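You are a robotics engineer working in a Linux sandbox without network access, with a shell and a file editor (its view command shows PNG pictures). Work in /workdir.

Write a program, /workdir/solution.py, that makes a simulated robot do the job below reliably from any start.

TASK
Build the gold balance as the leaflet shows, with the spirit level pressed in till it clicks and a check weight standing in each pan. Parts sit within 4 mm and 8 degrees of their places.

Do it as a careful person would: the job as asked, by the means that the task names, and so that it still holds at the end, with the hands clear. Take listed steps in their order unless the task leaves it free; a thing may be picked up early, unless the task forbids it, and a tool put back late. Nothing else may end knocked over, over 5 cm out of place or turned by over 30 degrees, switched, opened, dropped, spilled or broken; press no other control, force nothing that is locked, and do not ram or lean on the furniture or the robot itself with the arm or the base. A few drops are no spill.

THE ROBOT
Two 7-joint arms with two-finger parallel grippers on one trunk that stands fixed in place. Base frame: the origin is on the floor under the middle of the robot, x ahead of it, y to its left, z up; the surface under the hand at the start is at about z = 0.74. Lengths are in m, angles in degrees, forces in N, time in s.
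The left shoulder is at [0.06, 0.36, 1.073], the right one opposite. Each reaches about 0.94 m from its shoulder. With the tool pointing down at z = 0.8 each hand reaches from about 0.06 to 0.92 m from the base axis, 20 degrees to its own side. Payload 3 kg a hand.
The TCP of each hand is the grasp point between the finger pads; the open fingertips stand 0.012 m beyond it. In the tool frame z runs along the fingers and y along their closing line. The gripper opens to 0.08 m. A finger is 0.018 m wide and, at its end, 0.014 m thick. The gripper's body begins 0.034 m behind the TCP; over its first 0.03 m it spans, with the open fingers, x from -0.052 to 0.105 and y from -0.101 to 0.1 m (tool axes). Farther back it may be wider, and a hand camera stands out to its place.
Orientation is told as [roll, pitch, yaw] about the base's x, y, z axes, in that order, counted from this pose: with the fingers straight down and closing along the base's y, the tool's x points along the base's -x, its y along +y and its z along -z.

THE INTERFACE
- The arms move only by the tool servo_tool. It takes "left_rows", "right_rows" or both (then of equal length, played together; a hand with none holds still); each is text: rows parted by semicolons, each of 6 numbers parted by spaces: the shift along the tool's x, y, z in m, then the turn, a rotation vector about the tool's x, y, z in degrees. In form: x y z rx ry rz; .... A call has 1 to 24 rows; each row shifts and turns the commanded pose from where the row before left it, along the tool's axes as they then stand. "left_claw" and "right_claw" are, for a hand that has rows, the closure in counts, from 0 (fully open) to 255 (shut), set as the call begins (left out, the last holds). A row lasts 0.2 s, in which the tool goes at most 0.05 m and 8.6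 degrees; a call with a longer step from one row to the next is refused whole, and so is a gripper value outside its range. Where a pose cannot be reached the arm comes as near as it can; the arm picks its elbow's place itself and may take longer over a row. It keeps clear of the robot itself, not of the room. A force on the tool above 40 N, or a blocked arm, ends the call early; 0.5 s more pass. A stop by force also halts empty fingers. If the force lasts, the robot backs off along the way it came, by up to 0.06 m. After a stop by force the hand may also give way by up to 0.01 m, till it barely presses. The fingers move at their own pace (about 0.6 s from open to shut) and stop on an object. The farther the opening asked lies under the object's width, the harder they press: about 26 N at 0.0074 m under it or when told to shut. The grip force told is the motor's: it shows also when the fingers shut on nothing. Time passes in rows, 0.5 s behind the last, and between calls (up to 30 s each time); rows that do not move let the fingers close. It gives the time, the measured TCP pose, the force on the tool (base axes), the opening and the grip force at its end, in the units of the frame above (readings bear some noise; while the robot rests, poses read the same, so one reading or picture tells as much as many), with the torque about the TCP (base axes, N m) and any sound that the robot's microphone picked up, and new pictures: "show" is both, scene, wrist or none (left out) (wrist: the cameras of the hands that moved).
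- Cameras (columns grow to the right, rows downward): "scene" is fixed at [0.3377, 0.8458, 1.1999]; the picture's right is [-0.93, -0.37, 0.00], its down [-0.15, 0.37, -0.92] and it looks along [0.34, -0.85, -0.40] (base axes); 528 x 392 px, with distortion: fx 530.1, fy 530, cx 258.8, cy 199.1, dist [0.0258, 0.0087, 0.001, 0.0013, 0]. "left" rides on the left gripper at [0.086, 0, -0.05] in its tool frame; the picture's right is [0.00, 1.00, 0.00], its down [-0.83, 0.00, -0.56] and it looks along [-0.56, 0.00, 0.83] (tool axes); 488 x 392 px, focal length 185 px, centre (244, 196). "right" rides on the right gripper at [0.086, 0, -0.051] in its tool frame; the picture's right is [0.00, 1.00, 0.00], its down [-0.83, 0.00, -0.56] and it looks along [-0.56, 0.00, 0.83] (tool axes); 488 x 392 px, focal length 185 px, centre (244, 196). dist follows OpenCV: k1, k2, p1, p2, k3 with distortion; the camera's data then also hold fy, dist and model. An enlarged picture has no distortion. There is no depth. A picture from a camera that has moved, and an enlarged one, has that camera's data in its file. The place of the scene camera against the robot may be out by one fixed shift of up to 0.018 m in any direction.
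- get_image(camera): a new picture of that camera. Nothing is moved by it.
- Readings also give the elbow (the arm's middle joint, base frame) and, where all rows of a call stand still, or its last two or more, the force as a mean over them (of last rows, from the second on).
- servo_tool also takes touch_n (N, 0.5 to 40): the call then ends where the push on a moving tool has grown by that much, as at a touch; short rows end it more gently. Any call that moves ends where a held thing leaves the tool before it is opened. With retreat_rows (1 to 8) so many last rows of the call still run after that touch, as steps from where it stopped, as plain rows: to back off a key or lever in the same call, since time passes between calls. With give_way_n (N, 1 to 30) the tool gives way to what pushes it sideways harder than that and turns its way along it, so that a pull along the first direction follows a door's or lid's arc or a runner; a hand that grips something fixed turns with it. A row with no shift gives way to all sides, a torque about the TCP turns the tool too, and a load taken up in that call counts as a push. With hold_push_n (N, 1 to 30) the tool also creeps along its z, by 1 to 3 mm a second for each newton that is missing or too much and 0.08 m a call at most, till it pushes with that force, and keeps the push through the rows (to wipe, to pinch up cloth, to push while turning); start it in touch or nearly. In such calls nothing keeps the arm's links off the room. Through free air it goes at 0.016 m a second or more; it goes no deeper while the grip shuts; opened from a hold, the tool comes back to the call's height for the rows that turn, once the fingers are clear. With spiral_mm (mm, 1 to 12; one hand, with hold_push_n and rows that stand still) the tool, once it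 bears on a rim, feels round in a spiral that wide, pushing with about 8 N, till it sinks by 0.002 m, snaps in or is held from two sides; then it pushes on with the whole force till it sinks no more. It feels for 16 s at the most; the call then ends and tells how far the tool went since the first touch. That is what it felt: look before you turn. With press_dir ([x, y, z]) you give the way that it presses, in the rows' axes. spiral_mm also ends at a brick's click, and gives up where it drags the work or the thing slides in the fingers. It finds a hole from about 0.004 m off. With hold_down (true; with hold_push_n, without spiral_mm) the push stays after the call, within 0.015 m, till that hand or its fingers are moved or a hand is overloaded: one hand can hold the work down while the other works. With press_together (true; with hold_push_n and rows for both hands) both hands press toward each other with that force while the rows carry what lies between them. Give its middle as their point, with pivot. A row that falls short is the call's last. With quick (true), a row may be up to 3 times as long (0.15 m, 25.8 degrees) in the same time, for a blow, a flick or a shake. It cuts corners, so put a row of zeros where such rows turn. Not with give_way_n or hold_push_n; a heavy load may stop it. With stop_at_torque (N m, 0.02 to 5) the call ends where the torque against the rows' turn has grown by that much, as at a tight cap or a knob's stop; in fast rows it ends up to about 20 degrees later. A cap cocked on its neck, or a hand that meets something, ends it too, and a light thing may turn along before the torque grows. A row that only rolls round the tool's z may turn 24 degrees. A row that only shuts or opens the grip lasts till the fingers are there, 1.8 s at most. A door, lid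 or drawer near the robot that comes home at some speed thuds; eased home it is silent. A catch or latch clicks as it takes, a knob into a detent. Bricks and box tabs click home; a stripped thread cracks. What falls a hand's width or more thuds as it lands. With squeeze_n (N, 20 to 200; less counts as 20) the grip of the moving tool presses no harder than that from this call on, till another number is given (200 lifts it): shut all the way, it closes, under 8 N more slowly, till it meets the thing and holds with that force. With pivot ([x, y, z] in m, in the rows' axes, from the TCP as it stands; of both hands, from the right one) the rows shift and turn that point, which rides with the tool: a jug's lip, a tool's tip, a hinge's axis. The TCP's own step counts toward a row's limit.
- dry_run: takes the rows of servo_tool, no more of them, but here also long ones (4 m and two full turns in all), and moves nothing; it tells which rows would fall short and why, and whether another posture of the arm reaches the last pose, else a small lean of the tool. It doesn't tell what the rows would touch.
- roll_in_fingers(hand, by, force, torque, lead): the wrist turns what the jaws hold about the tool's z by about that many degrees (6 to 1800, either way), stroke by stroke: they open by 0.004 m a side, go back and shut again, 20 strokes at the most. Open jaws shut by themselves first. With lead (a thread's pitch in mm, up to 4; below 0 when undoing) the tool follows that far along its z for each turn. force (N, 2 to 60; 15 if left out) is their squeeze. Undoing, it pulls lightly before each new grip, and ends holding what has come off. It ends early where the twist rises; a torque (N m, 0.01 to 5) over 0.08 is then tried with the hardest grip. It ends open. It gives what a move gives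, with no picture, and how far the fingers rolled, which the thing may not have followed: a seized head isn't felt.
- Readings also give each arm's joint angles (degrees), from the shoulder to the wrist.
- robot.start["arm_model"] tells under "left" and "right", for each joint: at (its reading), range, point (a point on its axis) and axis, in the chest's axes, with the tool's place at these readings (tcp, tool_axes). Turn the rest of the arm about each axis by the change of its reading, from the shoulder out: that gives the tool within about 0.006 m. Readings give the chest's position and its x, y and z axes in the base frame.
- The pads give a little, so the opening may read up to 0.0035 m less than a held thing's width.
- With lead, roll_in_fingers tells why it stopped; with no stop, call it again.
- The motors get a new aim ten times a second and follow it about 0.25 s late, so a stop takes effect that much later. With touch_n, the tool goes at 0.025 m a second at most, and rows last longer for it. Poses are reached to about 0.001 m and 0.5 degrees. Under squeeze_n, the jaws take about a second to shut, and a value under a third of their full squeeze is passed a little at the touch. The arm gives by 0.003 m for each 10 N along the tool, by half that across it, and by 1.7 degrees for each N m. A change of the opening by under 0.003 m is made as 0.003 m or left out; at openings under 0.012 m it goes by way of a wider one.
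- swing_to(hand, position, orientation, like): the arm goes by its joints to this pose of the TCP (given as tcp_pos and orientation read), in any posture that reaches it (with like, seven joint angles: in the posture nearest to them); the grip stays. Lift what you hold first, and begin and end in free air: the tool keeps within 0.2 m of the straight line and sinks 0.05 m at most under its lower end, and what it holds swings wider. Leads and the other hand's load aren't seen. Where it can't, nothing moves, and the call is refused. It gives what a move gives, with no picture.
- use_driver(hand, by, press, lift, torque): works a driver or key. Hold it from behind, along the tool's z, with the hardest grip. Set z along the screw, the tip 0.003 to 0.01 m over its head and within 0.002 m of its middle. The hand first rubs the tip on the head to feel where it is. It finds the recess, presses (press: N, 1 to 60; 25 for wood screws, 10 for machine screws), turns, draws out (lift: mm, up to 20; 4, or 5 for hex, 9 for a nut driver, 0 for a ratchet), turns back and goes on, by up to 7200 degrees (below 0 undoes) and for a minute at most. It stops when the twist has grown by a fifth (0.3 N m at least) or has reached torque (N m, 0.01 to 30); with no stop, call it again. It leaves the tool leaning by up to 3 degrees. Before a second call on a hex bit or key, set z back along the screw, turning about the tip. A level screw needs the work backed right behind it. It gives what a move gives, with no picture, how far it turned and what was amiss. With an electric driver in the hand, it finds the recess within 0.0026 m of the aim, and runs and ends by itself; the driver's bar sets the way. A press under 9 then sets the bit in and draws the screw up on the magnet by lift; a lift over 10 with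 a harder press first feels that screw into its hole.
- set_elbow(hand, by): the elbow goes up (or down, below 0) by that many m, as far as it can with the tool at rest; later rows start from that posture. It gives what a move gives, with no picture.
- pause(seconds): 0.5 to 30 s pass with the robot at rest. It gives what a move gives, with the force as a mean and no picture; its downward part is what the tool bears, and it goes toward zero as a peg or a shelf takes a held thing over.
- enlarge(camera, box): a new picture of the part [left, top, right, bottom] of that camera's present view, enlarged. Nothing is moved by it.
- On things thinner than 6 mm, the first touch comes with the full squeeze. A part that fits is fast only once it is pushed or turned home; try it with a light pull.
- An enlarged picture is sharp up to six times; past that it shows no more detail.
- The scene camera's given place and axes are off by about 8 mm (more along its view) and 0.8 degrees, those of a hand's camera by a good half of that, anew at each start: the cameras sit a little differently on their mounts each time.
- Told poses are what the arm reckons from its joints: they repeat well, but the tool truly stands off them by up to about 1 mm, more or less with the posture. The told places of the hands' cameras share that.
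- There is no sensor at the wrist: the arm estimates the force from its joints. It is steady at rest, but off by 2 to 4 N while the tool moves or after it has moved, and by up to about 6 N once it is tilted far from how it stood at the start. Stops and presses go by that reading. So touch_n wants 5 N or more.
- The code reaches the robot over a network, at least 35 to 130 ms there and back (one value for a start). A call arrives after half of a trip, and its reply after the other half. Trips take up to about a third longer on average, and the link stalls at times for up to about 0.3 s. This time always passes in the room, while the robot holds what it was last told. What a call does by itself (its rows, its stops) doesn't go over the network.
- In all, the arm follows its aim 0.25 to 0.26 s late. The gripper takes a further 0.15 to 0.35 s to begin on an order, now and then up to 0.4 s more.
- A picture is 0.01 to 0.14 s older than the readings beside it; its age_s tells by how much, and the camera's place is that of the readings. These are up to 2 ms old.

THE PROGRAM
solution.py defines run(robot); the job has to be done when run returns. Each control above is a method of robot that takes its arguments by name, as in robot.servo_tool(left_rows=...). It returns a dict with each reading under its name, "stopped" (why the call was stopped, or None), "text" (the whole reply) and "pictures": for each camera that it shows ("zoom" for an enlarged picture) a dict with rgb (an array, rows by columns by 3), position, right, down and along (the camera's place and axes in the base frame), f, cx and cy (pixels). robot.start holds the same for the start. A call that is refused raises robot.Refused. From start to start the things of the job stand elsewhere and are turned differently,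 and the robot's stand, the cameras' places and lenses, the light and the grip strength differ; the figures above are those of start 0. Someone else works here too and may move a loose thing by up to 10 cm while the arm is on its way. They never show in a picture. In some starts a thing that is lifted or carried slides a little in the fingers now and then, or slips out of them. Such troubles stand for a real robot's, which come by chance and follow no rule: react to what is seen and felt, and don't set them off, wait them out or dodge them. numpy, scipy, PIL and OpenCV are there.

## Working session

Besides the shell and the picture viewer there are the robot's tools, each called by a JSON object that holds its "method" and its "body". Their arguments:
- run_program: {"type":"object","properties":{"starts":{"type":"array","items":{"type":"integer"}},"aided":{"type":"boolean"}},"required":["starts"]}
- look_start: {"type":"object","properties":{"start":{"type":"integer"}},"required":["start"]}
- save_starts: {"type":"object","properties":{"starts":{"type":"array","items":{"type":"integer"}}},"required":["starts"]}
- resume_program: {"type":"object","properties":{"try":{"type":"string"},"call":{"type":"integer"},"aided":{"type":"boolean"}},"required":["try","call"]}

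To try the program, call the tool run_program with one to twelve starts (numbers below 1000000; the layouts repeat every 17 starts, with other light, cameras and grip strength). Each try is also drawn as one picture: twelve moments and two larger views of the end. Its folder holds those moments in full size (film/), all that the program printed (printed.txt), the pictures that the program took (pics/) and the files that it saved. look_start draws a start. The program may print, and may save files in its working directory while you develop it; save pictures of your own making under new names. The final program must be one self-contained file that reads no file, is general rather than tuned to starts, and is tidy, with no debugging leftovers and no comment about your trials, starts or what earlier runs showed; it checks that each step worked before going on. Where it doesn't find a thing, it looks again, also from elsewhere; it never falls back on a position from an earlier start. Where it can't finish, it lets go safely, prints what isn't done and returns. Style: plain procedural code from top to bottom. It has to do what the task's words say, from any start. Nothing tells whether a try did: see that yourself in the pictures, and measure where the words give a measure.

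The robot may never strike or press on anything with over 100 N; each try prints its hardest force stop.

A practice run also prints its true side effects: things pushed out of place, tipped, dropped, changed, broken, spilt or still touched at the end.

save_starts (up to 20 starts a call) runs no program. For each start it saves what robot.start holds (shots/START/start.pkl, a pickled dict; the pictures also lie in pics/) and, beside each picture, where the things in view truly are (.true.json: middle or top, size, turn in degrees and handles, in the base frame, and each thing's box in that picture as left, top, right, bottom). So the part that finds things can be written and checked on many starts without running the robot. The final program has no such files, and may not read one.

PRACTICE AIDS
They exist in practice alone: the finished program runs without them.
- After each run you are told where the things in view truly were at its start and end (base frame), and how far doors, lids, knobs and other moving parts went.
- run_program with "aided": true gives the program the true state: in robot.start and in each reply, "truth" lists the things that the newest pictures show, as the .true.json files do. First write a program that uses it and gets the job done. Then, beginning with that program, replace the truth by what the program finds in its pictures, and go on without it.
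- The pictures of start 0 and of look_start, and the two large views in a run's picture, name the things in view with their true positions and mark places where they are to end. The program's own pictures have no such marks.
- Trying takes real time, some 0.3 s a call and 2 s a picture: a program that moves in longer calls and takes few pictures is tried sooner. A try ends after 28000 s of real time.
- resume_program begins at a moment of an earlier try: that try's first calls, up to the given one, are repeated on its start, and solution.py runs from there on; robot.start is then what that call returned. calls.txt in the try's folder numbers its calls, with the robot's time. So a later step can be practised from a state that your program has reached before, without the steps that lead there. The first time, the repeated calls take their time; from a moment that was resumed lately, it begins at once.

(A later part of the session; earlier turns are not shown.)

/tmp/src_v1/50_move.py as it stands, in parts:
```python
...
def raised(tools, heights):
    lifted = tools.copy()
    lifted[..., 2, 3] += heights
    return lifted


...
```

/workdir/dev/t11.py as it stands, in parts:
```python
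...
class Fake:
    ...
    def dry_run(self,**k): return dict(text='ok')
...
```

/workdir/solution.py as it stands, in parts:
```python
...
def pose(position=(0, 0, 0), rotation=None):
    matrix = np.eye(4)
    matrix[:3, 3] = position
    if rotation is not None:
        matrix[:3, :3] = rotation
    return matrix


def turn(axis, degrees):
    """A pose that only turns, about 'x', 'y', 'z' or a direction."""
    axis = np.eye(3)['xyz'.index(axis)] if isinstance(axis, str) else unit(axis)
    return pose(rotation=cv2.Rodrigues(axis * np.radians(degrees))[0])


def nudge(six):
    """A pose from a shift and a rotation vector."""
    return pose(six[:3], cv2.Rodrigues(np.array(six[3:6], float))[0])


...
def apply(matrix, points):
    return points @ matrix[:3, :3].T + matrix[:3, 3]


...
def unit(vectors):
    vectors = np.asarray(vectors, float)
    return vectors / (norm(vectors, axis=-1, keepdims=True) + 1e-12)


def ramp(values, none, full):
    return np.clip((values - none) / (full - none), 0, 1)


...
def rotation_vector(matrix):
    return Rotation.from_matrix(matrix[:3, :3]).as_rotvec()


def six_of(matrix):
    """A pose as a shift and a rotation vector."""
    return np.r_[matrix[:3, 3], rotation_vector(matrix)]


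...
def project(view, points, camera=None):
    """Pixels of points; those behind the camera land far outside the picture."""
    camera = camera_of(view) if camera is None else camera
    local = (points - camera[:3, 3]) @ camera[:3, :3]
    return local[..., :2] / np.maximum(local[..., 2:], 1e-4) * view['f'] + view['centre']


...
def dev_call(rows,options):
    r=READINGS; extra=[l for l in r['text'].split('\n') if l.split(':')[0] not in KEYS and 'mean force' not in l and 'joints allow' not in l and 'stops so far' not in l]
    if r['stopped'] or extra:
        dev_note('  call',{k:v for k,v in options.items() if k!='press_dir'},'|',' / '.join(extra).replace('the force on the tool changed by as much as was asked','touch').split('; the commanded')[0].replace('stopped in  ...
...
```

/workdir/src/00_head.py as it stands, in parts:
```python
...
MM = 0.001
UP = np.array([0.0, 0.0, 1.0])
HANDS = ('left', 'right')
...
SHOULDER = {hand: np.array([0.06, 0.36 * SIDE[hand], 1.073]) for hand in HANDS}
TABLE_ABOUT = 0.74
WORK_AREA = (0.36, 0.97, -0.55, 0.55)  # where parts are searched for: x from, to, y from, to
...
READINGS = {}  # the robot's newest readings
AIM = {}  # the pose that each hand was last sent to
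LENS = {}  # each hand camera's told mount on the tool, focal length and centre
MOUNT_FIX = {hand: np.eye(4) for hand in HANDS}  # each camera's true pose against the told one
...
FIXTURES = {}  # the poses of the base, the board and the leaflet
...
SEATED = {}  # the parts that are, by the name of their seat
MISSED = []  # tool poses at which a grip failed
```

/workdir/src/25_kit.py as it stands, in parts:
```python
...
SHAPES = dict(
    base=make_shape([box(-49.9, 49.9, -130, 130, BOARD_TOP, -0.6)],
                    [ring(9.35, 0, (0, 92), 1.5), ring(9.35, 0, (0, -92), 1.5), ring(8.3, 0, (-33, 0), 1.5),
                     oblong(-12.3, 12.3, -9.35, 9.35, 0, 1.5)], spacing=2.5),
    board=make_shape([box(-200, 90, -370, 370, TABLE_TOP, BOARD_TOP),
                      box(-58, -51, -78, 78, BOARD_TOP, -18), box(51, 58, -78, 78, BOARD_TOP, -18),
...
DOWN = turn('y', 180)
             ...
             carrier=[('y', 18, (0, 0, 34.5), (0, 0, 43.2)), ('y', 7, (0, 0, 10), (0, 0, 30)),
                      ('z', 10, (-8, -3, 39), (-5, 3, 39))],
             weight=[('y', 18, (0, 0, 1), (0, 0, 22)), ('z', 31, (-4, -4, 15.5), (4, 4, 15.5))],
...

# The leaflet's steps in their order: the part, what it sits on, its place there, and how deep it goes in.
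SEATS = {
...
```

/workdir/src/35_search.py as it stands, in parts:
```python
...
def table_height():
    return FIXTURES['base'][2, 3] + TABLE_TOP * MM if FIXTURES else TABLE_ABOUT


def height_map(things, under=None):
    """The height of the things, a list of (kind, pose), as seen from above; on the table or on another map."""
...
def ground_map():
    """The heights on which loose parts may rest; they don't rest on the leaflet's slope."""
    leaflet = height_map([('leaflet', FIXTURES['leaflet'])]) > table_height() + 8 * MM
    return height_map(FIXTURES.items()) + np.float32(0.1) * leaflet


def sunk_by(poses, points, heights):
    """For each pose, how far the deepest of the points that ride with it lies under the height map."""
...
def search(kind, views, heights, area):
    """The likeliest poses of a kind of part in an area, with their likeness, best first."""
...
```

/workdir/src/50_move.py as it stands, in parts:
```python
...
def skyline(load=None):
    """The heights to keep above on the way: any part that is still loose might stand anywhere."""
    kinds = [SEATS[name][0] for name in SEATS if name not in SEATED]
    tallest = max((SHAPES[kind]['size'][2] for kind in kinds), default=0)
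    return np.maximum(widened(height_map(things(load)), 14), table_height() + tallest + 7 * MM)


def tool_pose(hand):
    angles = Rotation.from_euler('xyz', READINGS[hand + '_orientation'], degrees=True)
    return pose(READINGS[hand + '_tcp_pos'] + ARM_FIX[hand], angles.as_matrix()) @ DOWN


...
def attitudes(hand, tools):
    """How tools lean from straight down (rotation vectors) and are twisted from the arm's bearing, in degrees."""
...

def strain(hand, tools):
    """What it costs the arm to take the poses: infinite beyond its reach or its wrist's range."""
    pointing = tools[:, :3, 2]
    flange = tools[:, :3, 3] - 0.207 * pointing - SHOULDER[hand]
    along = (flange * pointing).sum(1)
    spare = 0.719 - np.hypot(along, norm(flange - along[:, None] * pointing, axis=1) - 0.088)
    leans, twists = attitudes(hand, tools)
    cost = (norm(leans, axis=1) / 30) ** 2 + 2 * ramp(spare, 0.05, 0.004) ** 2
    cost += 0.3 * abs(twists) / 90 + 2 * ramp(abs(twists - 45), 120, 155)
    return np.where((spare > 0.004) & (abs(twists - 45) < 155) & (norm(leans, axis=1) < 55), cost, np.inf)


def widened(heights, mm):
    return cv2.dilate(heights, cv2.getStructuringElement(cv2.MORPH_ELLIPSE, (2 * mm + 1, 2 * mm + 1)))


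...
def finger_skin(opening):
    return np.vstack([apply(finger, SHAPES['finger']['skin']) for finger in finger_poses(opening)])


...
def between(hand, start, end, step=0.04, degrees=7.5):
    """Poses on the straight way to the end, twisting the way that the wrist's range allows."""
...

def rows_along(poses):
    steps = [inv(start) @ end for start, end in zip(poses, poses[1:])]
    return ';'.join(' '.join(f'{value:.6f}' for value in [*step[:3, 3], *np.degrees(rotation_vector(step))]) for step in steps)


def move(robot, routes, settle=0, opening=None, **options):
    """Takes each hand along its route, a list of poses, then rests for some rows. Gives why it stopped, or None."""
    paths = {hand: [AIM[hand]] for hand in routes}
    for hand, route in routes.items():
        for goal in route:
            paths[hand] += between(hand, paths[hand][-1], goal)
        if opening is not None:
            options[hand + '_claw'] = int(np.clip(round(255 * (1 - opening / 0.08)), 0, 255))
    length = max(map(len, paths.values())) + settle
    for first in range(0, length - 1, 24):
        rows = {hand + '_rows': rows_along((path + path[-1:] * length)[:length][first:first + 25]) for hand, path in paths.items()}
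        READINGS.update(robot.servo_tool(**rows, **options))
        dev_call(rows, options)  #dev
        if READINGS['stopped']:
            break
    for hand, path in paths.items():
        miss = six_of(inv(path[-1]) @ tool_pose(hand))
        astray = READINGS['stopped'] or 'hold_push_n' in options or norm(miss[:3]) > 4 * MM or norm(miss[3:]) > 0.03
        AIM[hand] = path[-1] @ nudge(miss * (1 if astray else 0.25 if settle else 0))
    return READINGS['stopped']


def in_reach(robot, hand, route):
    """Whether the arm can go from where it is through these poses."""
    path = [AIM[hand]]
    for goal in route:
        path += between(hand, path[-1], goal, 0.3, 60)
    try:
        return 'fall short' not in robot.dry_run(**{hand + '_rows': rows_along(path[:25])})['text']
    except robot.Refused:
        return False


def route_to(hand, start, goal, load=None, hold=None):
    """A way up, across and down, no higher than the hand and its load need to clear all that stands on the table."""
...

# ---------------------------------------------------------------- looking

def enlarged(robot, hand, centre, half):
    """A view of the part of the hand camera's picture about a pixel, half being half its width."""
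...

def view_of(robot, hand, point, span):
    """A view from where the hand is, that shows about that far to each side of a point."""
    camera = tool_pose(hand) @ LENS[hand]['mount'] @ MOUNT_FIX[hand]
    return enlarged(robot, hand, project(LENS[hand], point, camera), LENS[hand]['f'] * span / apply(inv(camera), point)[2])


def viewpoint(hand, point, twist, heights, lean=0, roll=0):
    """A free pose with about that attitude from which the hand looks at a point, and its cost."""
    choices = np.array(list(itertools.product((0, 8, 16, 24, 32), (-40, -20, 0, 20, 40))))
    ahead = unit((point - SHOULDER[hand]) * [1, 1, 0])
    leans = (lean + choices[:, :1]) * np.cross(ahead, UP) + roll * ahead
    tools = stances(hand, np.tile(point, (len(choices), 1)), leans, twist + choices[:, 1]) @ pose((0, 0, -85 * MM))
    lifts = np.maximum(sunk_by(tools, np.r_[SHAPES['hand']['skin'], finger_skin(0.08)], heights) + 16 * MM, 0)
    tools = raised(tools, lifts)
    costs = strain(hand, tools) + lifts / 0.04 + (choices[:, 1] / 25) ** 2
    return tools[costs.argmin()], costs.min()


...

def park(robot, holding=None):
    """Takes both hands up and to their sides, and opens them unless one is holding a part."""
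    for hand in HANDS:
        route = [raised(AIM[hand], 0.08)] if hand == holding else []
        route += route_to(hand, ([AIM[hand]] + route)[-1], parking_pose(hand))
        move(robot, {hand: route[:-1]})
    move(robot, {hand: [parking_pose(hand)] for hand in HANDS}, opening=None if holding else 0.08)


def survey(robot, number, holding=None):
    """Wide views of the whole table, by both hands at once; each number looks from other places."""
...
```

```bash
cd /workdir; python - <<'E'
def edit(p,*pairs):
    s=open(p).read()
    for a,b in pairs:
        if isinstance(a,tuple):
            i=s.index(a[0]); j=s.index(a[1],i+1) if a[1] else len(s); s=s[:i]+b+s[j:]
        else:
            assert a in s,(p,a); s=s.replace(a,b)
    open(p,'w').write(s)
import inspect
open('/workdir/dev/ed.py','w').write('''def edit(p,*pairs):
    p='/workdir/'+p; s=open(p).read()
    for a,b in pairs:
        if isinstance(a,tuple):
            i=s.index(a[0]); j=s.index(a[1],i+1) if a[1] else len(s); s=s[:i]+b+s[j:]
        else:
            assert a in s,(p,a); s=s.replace(a,b)
    open(p,'w').write(s)
''')
E
python - <<'E'
exec(open('/workdir/dev/ed.py').read())
edit('src/00_head.py',
("MISSED = []  # tool poses at which a grip failed","MISSED = []  # tool poses at which taking or leaving a part failed\nUNSEEN = []  # the kinds that were still missing when the table was last searched"))
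edit('src/25_kit.py',
("('z', 10, (-8, -3, 39), (-5, 3, 39))","('z', 10, (-6.4, -3, 39), (-5, 3, 39))"),
("# The leaflet's steps","# From how many degrees of tilt a part safely rights itself when it is let go.\nSELF_RIGHTING = dict(level=30, collar=36, weight=16)\n\n# The leaflet's steps"))
edit('src/50_move.py',
(("def strain(","def widened("),'''def wrist_states(hand, tools):
    """For an arm with its elbow up: its reach to spare, and how far its wrist is bent down and twisted, in degrees."""
    pointing = tools[:, :3, 2]
    forearm = flange = tools[:, :3, 3] - FLANGE_LENGTH * pointing - SHOULDER[hand]
    for _ in range(3):
        radial = unit(forearm - (forearm * pointing).sum(1, keepdims=True) * pointing)
        wrist = flange - WRIST_OFFSET * radial
        reach, ahead = norm(wrist, axis=1, keepdims=True), unit(wrist * [1, 1, 0])
        sag = np.arccos(np.clip((reach ** 2 + FOREARM ** 2 - UPPER_ARM ** 2) / (2 * FOREARM * reach), -1, 1))
        slope = np.arcsin(wrist[:, 2:] / reach) - sag - FOREARM_KINK
        forearm = ahead * np.cos(slope) + UP * np.sin(slope)
    along = (flange * pointing).sum(1)
    spare = UPPER_ARM + FOREARM - np.hypot(along, norm(flange - along[:, None] * pointing, axis=1) - WRIST_OFFSET)
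    bend = np.degrees(np.arctan2(-pointing[:, 2], (pointing * ahead).sum(1)) + slope[:, 0])
    x, y, _ = np.einsum('ni,nij->jn', radial, tools[:, :3, :3])
    return spare, bend, np.degrees(np.arctan2(-y, -x))


def strain(hand, tools):
    """What it costs the arm to take the poses: infinite beyond its reach or its wrist's range, or near the wall."""
    leans, twists = attitudes(hand, tools)
    spare, bend, wrist_twists = wrist_states(hand, tools)
    off_middle = abs(twists + (wrist_twists - twists + 180) % 360 - 180 - 45)
    aside = abs(tools[:, 1, 3] - FLANGE_LENGTH * tools[:, 1, 2] - FIXTURES['base'][1, 3])
    cost = (norm(leans, axis=1) / 30) ** 2 + 0.3 * abs(twists) / 90 + 2 * ramp(spare, 0.05, 0.004) ** 2
    cost += 4 * ramp(off_middle, 120, 175) + 1.5 * ramp(bend, 20, 0)
    possible = (spare > 0.004) & (abs(twists - 45) < 155) & (norm(leans, axis=1) < 55) & (aside < 0.49)
    return np.where(possible, cost, np.inf)


'''),
(("def rows_along(","def in_reach("),'''def rows_along(poses):
    steps = [inv(start) @ end for start, end in zip(poses, poses[1:])]
    rows = [[*step[:3, 3], *np.degrees(rotation_vector(step))] for step in steps]
    return ';'.join(' '.join(f'{value:.6f}' for value in row) for row in rows)


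def raise_elbow(robot, hand):
    """Brings the elbow back up if it has swung out to the side."""
    if abs(READINGS[hand + '_joint angles'][2]) > 28:
        READINGS.update(robot.set_elbow(hand=hand, by=0.3))


def move(robot, routes, settle=0, opening=None, **options):
    """Takes each hand along its route, a list of poses, then rests for some rows. Gives why it stopped, or None."""
    paths = {hand: [AIM[hand]] for hand in routes}
    for hand, route in routes.items():
        for goal in route:
            paths[hand] += between(hand, paths[hand][-1], goal)
        if opening is not None:
            options[hand + '_claw'] = int(np.clip(round(255 * (1 - opening / 0.08)), 0, 255))
    length = max(map(len, paths.values())) + settle
    for first in range(0, length - 1, 24):
        rows = {hand + '_rows': rows_along((path + path[-1:] * length)[:length][first:first + 25])
                for hand, path in paths.items()}
        READINGS.update(robot.servo_tool(**rows, **options))
        dev_call(rows, options)  #dev
        if READINGS['stopped']:
            break
    for hand, path in paths.items():
        miss = six_of(inv(path[-1]) @ tool_pose(hand))
        astray = READINGS['stopped'] or 'hold_push_n' in options or norm(miss[:3]) > 4 * MM or norm(miss[3:]) > 0.03
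        AIM[hand] = path[-1] @ nudge(miss * (1 if astray else 0.25 if settle else 0))
    return READINGS['stopped']


'''),
(("def in_reach(","# ---------------------------------------------------------------- looking"),'''def route_to(hand, goal, load=None, hold=None):
    """A way up, across and down, no higher than the hand and its load need to clear all that stands on the table."""
    points = np.r_[SHAPES['hand']['skin'], finger_skin(READINGS[hand + '_grip_width'])]
    if load is not None:
        points = np.r_[points, apply(hold, SHAPES[load['kind']]['skin'])]
    tools = np.array([AIM[hand]] + between(hand, AIM[hand], goal, 0.01, 4))
    height = (tools[:, 2, 3] + sunk_by(tools, points, skyline(load))).max() + 16 * MM
    return [raised(tool, max(0, height - tool[2, 3])) for tool in (AIM[hand], goal)] + [goal]


def park(robot, hand):
    """Takes a hand up and to its own side, unless it is there."""
    goal = pose((0.53, SHOULDER[hand][1], table_height() + 0.36)) @ DOWN
    if abs(AIM[hand] - goal).max() > 0.03:
        raise_elbow(robot, hand)
        move(robot, {hand: [raised(AIM[hand], max(0, table_height() + 0.27 - AIM[hand][2, 3])), goal]})


def make_way_for(robot, hand):
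    park(robot, HANDS[1 - HANDS.index(hand)])
    raise_elbow(robot, hand)


def in_reach(robot, hand, route):
    """Whether the arm can go from where it is through these poses."""
    make_way_for(robot, hand)
    path = [AIM[hand]]
    for goal in route:
        path += between(hand, path[-1], goal, 0.3, 60)
    try:
        return 'fall short' not in robot.dry_run(**{hand + '_rows': rows_along(path[:25])})['text']
    except robot.Refused:
        return False


def travel(robot, hand, goal, load=None, hold=None, settle=3, opening=None):
    """Takes a hand to a pose, with the other hand out of the way. Gives whether it got there."""
    make_way_for(robot, hand)
    stopped = move(robot, {hand: route_to(hand, goal, load, hold)}, settle, opening)
    miss = six_of(inv(goal) @ tool_pose(hand))
    return not stopped and norm(miss[:3]) < 5 * MM and np.degrees(norm(miss[3:])) < 2.5


'''),
(("def view_of(","def viewpoint("),'''def view_of(robot, hand, point, span):
    """A view from where the hand is, that shows about that far to each side of a point."""
    camera = tool_pose(hand) @ LENS[hand]['mount'] @ MOUNT_FIX[hand]
    half = LENS[hand]['f'] * span / apply(inv(camera), point)[2]
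    return enlarged(robot, hand, project(LENS[hand], point, camera), half)


'''),
(("def park(robot, holding",None),'''def survey(robot, number, opening=0.08):
    """Wide views of the whole table, by both hands at once; each number looks from other places."""
    for hand in HANDS:
        park(robot, hand)
    back, aside = 0.035 * abs(np.sin(2.4 * number)), 0.035 * np.sin(1.7 * number)
    middle = FIXTURES['board'][1, 3] if FIXTURES else 0
    views = []
    for row, (ahead, lean) in enumerate([(0.5, 0), (0.645, 0), (0.79, 10)]):
        for step in range(4)[::-1 if row % 2 else 1]:
            offsets = np.clip(np.array([0.405, -0.06]) - 0.115 * step + aside, -0.405, 0.405)
            tools = [pose((ahead - back, middle + y, table_height() + 0.26)) @ turn('y', -lean) @ DOWN for y in offsets]
            move(robot, {hand: [tool] for hand, tool in zip(HANDS, tools)}, 3, opening)
            views += [enlarged(robot, hand, LENS[hand]['centre'] * [1, 0.6], 122) for hand in HANDS]
        for hand in HANDS:
            raise_elbow(robot, hand)
    return views


'''))
edit('src/00_head.py',
("TABLE_ABOUT = 0.74","UPPER_ARM, FOREARM, WRIST_OFFSET, FLANGE_LENGTH = 0.3265, 0.3925, 0.088, 0.207\nFOREARM_KINK = np.radians(12.1)\nTABLE_ABOUT = 0.74"))
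edit('src/35_search.py',
("    return height_map(FIXTURES.items()) + np.float32(0.1) * leaflet","    return height_map(FIXTURES.items()) + np.float32(0.3) * leaflet"))
E
python - <<'E'
exec(open('/workdir/dev/load.py').read())
import re
src=open('/workdir/runs/012_start14/solution.py').read()
T=np.array(eval(re.search(r'TOOLS=np.array\((.*)\)',src)[1])); T[:,2,3]=np.maximum(T[:,2,3]+0.08,0.97)
sp,b,tw=wrist_states('right',T)
for l in open('/workdir/runs/012_start14/log.txt'):
    m=re.match(r'1\.(\d+) lean (\[.*?\]) tw (\S+).* q \[(.*)\]',l)
    if m and abs(np.array(m[2][1:-1].split(),float)).max()>8: i=int(m[1]); print(m[2],m[3],'q',m[4],'| model bend %.0f -twist %.0f'%(b[i],-tw[i]))
E
```

```text
[26. 16.] -69 q  3. 42.  2. 73. 25. 81. 55. | model bend 81 -twist 55
[21. 21.] -81 q  17.  16.  12. 114.  29.  63.  57. | model bend 61 -twist 56
[-25. -25.] 97 q  27.  14.  21. 120. -48.  60. -58. | model bend 49 -twist -62
[  0. -45.] -37 q  38.  33.   2.  95. -65.  30.  90. | model bend 14 -twist 83
[-4. 10.] 13 q   6.  42.   3.  70.  -4.  79. -11. | model bend 80 -twist -12
[15. -0.] 54 q   6.   8.  28. 128.  14.  36. -67. | model bend 36 -twist -70
[-39.   1.] 52 q  30.  32.  22.  91. -34.  94. -30. | model bend 90 -twist -36
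[-35.   0.] 52 q  26.  29.  24.  94. -33.  89. -30. | model bend 84 -twist -36
[ 17. -41.] -2 q  34.  22. -20. 118. -64. -12.  64. | model bend -12 -twist 4
[19. -4.] -68 q   6.   7. -12. 126.  28.  48.  44. | model bend 44 -twist 46
[ 3. -9.] -2 q  24.  24.   0. 104.  -1.  43.   2. | model bend 42 -twist 2
```

```bash
cd /workdir; wc -l src/*.py dev/hooks.py; cat src/00_head.py src/10_geometry.py src/25_kit.py
```

```text
   36 src/00_head.py
  111 src/10_geometry.py
  170 src/20_shapes.py
  110 src/25_kit.py
   69 src/30_fit.py
  342 src/35_search.py
   64 src/40_calib.py
  249 src/50_move.py
  247 src/60_plan.py
  319 src/70_work.py
   49 dev/hooks.py
 1766 total
"""Builds the gold balance: finds the parts with the hand cameras and sets them in, step by step."""
import collections
import functools
import itertools

import cv2
import numpy as np
from numpy.linalg import inv, norm
from scipy import ndimage
from scipy.optimize import least_squares, linear_sum_assignment
from scipy.spatial.transform import Rotation

MM = 0.001
UP = np.array([0.0, 0.0, 1.0])
HANDS = ('left', 'right')
SIDE = dict(left=1, right=-1)
SHOULDER = {hand: np.array([0.06, 0.36 * SIDE[hand], 1.073]) for hand in HANDS}
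UPPER_ARM, FOREARM, WRIST_OFFSET, FLANGE_LENGTH = 0.3265, 0.3925, 0.088, 0.207
FOREARM_KINK = np.radians(12.1)
TABLE_ABOUT = 0.74
WORK_AREA = (0.36, 0.97, -0.55, 0.55)  # where parts are searched for: x from, to, y from, to
MAP_CORNER, MAP_SIZE = np.array([0.1, -0.8]), (1200, 1600)  # height maps, in cells of 1 mm
BLURS = (2.5, 1.2)  # pixels, for a coarse and a fine search

READINGS = {}  # the robot's newest readings
AIM = {}  # the pose that each hand was last sent to
LENS = {}  # each hand camera's told mount on the tool, focal length and centre
MOUNT_FIX = {hand: np.eye(4) for hand in HANDS}  # each camera's true pose against the told one
ARM_FIX = {hand: np.zeros(3) for hand in HANDS}  # the shift that makes both arms agree on where the base is
FIXTURES = {}  # the poses of the base, the board and the leaflet
LOOSE = []  # the parts that are not yet set in, each a dict with its kind and pose
SEATED = {}  # the parts that are, by the name of their seat
MISSED = []  # tool poses at which taking or leaving a part failed
UNSEEN = []  # the kinds that were still missing when the table was last searched


# ---------------------------------------------------------------- poses and pictures

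def pose(position=(0, 0, 0), rotation=None):
    matrix = np.eye(4)
    matrix[:3, 3] = position
    if rotation is not None:
        matrix[:3, :3] = rotation
    return matrix


def turn(axis, degrees):
    """A pose that only turns, about 'x', 'y', 'z' or a direction."""
    axis = np.eye(3)['xyz'.index(axis)] if isinstance(axis, str) else unit(axis)
    return pose(rotation=cv2.Rodrigues(axis * np.radians(degrees))[0])


def nudge(six):
    """A pose from a shift and a rotation vector."""
    return pose(six[:3], cv2.Rodrigues(np.array(six[3:6], float))[0])


def shifted(matrix, by):
    return pose(by) @ matrix


def raised(matrices, heights):
    lifted = matrices.copy()
    lifted[..., 2, 3] += heights
    return lifted


def apply(matrix, points):
    return points @ matrix[:3, :3].T + matrix[:3, 3]


def apply_each(matrices, points):
    return points @ matrices[:, :3, :3].transpose(0, 2, 1) + matrices[:, None, :3, 3]


def unit(vectors):
    vectors = np.asarray(vectors, float)
    return vectors / (norm(vectors, axis=-1, keepdims=True) + 1e-12)


def ramp(values, none, full):
    return np.clip((values - none) / (full - none), 0, 1)


def degrees_between(a, b):
    return np.degrees(np.arccos(np.clip(unit(a) @ unit(b), -1, 1)))


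def rotation_vector(matrix):
    return Rotation.from_matrix(matrix[:3, :3]).as_rotvec()


def six_of(matrix):
    """A pose as a shift and a rotation vector."""
    return np.r_[matrix[:3, 3], rotation_vector(matrix)]


def turned_onto(matrix, column, direction):
    """The pose turned the shortest way, about its own origin, till that axis has the direction."""
    axis = np.cross(matrix[:3, column], direction)
    if norm(axis) < 1e-9:
        axis = matrix[:3, (column + 1) % 3]
    spin = turn(axis, degrees_between(matrix[:3, column], direction))
    return pose(matrix[:3, 3], spin[:3, :3] @ matrix[:3, :3])


def camera_of(view):
    return shifted(view['told'] @ MOUNT_FIX[view['hand']], ARM_FIX[view['hand']])


def project(view, points, camera=None):
    """Pixels of points; those behind the camera land far outside the picture."""
    camera = camera_of(view) if camera is None else camera
    local = (points - camera[:3, 3]) @ camera[:3, :3]
    return local[..., :2] / np.maximum(local[..., 2:], 1e-4) * view['f'] + view['centre']


def on_level(view, pixels, height, camera=None):
    """Where the rays through pixels meet a level plane."""
    camera = camera_of(view) if camera is None else camera
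    rays = np.c_[(pixels - view['centre']) / view['f'], np.ones(len(pixels))] @ camera[:3, :3].T
    return camera[:3, 3] + rays * ((height - camera[2, 3]) / rays[:, 2:])


def in_picture(view, pixels, margin=2):
    height, width = view['rgb'].shape[:2]
    u, v = pixels[..., 0], pixels[..., 1]
    return (u >= margin) & (u <= width - 1 - margin) & (v >= margin) & (v <= height - 1 - margin)


def sample(image, pixels):
    """The image's values at a 2-D array of pixels."""
    return cv2.remap(image, pixels.astype(np.float32), None, cv2.INTER_LINEAR, borderMode=cv2.BORDER_REPLICATE)


def make_view(hand, picture):
    axes = np.c_[picture['right'], picture['down'], picture['along']]
    return dict(hand=hand, rgb=picture['rgb'], f=picture['f'],
                centre=np.array([picture['cx'], picture['cy']]) - 0.5,
                told=pose(picture['position'], Rotation.from_matrix(axes).as_matrix()))


def shrunk(view, times):
    rgb = cv2.resize(view['rgb'], None, fx=1 / times, fy=1 / times, interpolation=cv2.INTER_AREA)
    return dict(view, rgb=rgb, f=view['f'] / times, centre=(view['centre'] + 0.5) / times - 0.5)


# ---------------------------------------------------------------- the kit, in mm
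# A part's frame lies in the middle of its foot. The frames of the base and of the job board lie in the middle of the
# marble's top, with x to the back.

BOARD_TOP = -24
TABLE_TOP = -33

SHAPES = dict(
    base=make_shape([box(-49.9, 49.9, -130, 130, BOARD_TOP, -0.6)],
                    [ring(9.35, 0, (0, 92), 1.5), ring(9.35, 0, (0, -92), 1.5), ring(8.3, 0, (-33, 0), 1.5),
                     oblong(-12.3, 12.3, -9.35, 9.35, 0, 1.5)], spacing=2.5),
    board=make_shape([box(-200, 90, -370, 370, TABLE_TOP, BOARD_TOP),
                      box(-58, -51, -78, 78, BOARD_TOP, -18), box(51, 58, -78, 78, BOARD_TOP, -18),
                      box(-30, 30, 131, 138, BOARD_TOP, -18), box(-30, 30, -138, -131, BOARD_TOP, -18),
                      box(-131, -99, 56, 64, BOARD_TOP, -16), box(-131, -99, -64, -56, BOARD_TOP, -16),
                      box(0, 30, 240, 340, BOARD_TOP, -11), box(-6, 36, 172, 208, BOARD_TOP, -11),
                      box(12, 38, -260, -170, BOARD_TOP, 13),
                      box(-85, -65, 174, 206, BOARD_TOP, -8), box(-87, -63, 248, 272, BOARD_TOP, -13)],
                     [ring(4.1, 13, (25, -191), 0.8), ring(4.1, 13, (25, -239), 0.8)], spacing=4),
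    leaflet=make_shape([box(0, 300, -210, 210, -2, 0)],
                       [oblong(19, 73, -196, -57, 0), ring(15, 0, (46, -78)), ring(15, 0, (46, -175)),
                        oblong(8, 96, -51, 101, 0)], spacing=6),
    level=make_shape([lathe((7, 0), (8, 1), (8, 13.6), (7, 14.6))], [ring(3, 14.6)], 1),
    collar=make_shape([lathe((7, 0), (7.5, 0.5), (7.5, 9.5), (7, 10))], [ring(2.8, 10, sunk=1)], 1),
    post=make_shape([lathe((8, 0), (9, 1), (9, 40), (8.9, 40), (9, 41), (9, 66.4), (8.4, 67))], [ring(4, 67, sunk=4)]),
    carrier=make_shape([lathe((1.3, 0), (3.5, 6), (3.5, 34), (8.5, 34), (9, 34.5), (9, 43.2), (8.2, 44), (4.5, 44),
                              (4.5, 49), (3.5, 50))], spacing=1),
    weight=make_shape([lathe((8.4, 0), (9, 0.6), (9, 22), (5.5, 24.5), (5.5, 26), (8, 28), (8, 29.5), (6.5, 31))],
                      spacing=1),
    pan=make_shape([lathe((10, 0), (10, 7), (24, 9), (29, 14), (29, 23))], [ring(27.8, 23)], 2),
    pointer=make_shape([lathe((1.5, 0), (2.3, 1), (2.3, 8), (6, 8), (6, 16.5), (4.5, 18), (1.9, 18), (0.6, 50))],
                       spacing=1),
    plate=make_shape([box(-1.4, 1.4, -7, 7, 0, 44), box(-1.4, 1.4, -23, 23, 44, 72)]),
    pillar=make_shape([box(-12, 12, -9, 9, 0, 66), box(-12, -6.3, -9, 9, 66, 76), box(6.3, 12, -9, 9, 66, 76),
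                       box(-12, -6.3, -9, -2.75, 76, 84.2), box(-12, -6.3, 2.75, 9, 76, 84.2),
                       box(6.3, 12, -9, -2.75, 76, 84.2), box(6.3, 12, 2.75, 9, 76, 84.2),
                       box(12, 23.8, -10.3, 10.3, 56, 76)], [oblong(15.9, 19.9, -7.3, 7.3, 76, 2)]),
    beam=make_shape([box(-5.5, 5.5, -82, 82, 0, 14), box(-9.7, 9.7, 82, 102, 0, 14), box(-9.7, 9.7, -102, -82, 0, 14),
                     box(-12.6, -5.5, -2.3, 2.3, 7.6, 12), box(5.5, 12.6, -2.3, 2.3, 7.6, 12),
                     lathe((2.5, 14), (2.5, 21), (1.5, 22), at=(0, 46)),
                     lathe((2.5, 14), (2.5, 21), (1.5, 22), at=(0, -46))],
                    [ring(5.6, 14, (0, 92)), ring(5.6, 14, (0, -92)), ring(3.7, 14)], 2),
    hand=make_shape([box(-20, 20, -103, 103, -105, -34), box(-53, -20, -18, 18, -82, -44), box(20, 95, -13, 13, -80, -60),
                     tipped(box(-13, 13, -13, 13, -26, 0), pose((86 * MM, 0, -50 * MM)) @ turn('y', -34)),
                     lathe((55, -260), (55, -105))], spacing=20, skin=12),
    finger=make_shape([box(-9, 9, 0, 14, -8, 12), box(-10.5, 10.5, 10, 26, -34, -24),
                       tipped(box(-10, 10, 0, 7, -27, 0), pose((0, 7 * MM, -6 * MM)) @ turn('x', 33))], skin=4.7),
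)
MATERIAL = dict(leaflet='grey', level='brass', collar='brass', post='brass', carrier='steel', weight='steel',
                pan='brass', pointer='red', plate='brass', pillar='brass', beam='black')
LOOK_ALIKES = [('pan',), ('beam',), ('pointer',), ('pillar', 'post'), ('plate',), ('level', 'collar'),
               ('weight', 'carrier')]

# Spots that tell a part's ends and its look-alikes apart: their colour, their places, and the way they face.
SIGNS = dict(level=[('lime', [(5, 0, 14.6), (-5, 0, 14.6), (0, 5, 14.6), (0, -5, 14.6)], UP)],
             collar=[('dark', [(0, 0, 9)], UP), ('dark', [(0, 0, 1)], -UP)],
             post=[('dark', [(0, 0, 63)], UP)],
             plate=[('grey', [(-1.4, 15, 52), (-1.4, -15, 52), (-1.4, 15, 66), (-1.4, -15, 66)], (-1, 0, 0))])

# The ways in which a part can rest on a level surface.
DOWN = turn('y', 180)
UPRIGHT, LYING = np.eye(4), turn('y', 90)
RESTS = dict(leaflet=[turn('y', -62)], level=[UPRIGHT, LYING], collar=[UPRIGHT, LYING], post=[UPRIGHT, LYING],
             weight=[UPRIGHT, LYING], carrier=[UPRIGHT, turn('y', 80), turn('y', 65), turn('y', 100)],
             pan=[UPRIGHT, turn('y', 25), DOWN], pointer=[turn('y', 70), turn('y', 97)], plate=[LYING], beam=[UPRIGHT],
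             pillar=[UPRIGHT, turn('x', 90), turn('x', -90), turn('y', -90)])

# Where a part stands in the board's wooden holders, and how deep.
HOLDERS = dict(pillar=([(15, 190, -21)], 10), post=([(14.7, 263, -21), (14.7, 317, -21)], 10),
               carrier=([(25, -191, -21), (25, -239, -21)], 34),
               plate=([(-75, 190, -22)], 14), pointer=([(-75, 260, -21)], 8))

# The ways to hold a part, best first: the axis along which the fingers close, the part's width there, and two
# corners of the area between the fingers.
GRIPS = dict(level=[('y', 16, (0, 0, 1), (0, 0, 13.6)), ('z', 14.6, (-5, -5, 7.3), (5, 5, 7.3))],
             collar=[('y', 15, (0, 0, 0.5), (0, 0, 9.5)), ('z', 10, (-5, -5, 5), (5, 5, 5))],
             post=[('y', 18, (0, 0, 25), (0, 0, 66)), ('y', 18, (0, 0, 2), (0, 0, 30))],
             carrier=[('y', 18, (0, 0, 34.5), (0, 0, 43.2)), ('y', 7, (0, 0, 10), (0, 0, 30)),
                      ('z', 10, (-6.4, -3, 39), (-5, 3, 39))],
             weight=[('y', 18, (0, 0, 1), (0, 0, 22)), ('z', 31, (-4, -4, 15.5), (4, 4, 15.5))],
             pan=[('y', 58, (0, 0, 14), (0, 0, 23))],
             pointer=[('y', 12, (0, 0, 8), (0, 0, 16.5))],
             plate=[('x', 2.8, (0, -8, 48), (0, 8, 72)), ('y', 46, (0, 0, 44), (0, 0, 72))],
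             pillar=[('y', 18, (-8, 0, 35), (8, 0, 74)), ('x', 24, (0, -8, 25), (0, 8, 50)),
                     ('x', 35.8, (5.9, -8, 57), (5.9, 8, 75))],
             beam=[('x', 11, (0, 18, 0), (0, 72, 14)), ('x', 11, (0, -72, 0), (0, -18, 14))])

# From how many degrees of tilt a part safely rights itself when it is let go.
SELF_RIGHTING = dict(level=30, collar=36, weight=16)

# The leaflet's steps in their order: the part, what it sits on, its place there, and how deep it goes in.
SEATS = {
    'spirit level': ('level', 'base', (-33, 0, -4.5), 4.5),
    'pillar': ('pillar', 'base', (0, 0, -14), 14),
    'left post': ('post', 'base', (0, 92, -14), 14),
    'right post': ('post', 'base', (0, -92, -14), 14),
    'index plate': ('plate', 'pillar', (17.9, 0, 61.5), 14.5),
    'beam': ('beam', 'pillar', (0, 0, 68.4), 18),
    'left collar': ('collar', 'beam', (0, 46, 14), 8),
    'right collar': ('collar', 'beam', (0, -46, 14), 8),
    'pointer': ('pointer', 'beam', (0, 0, 6), 8),
    'left carrier': ('carrier', 'beam', (0, 92, -20), 34),
    'right carrier': ('carrier', 'beam', (0, -92, -20), 34),
    'left pan': ('pan', 'left carrier', (0, 0, 44), 6),
    'right pan': ('pan', 'right carrier', (0, 0, 44), 6),
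    'left weight': ('weight', 'left pan', (0, 0, 10.3), 13),
    'right weight': ('weight', 'right pan', (0, 0, 10.3), 13),
}
```

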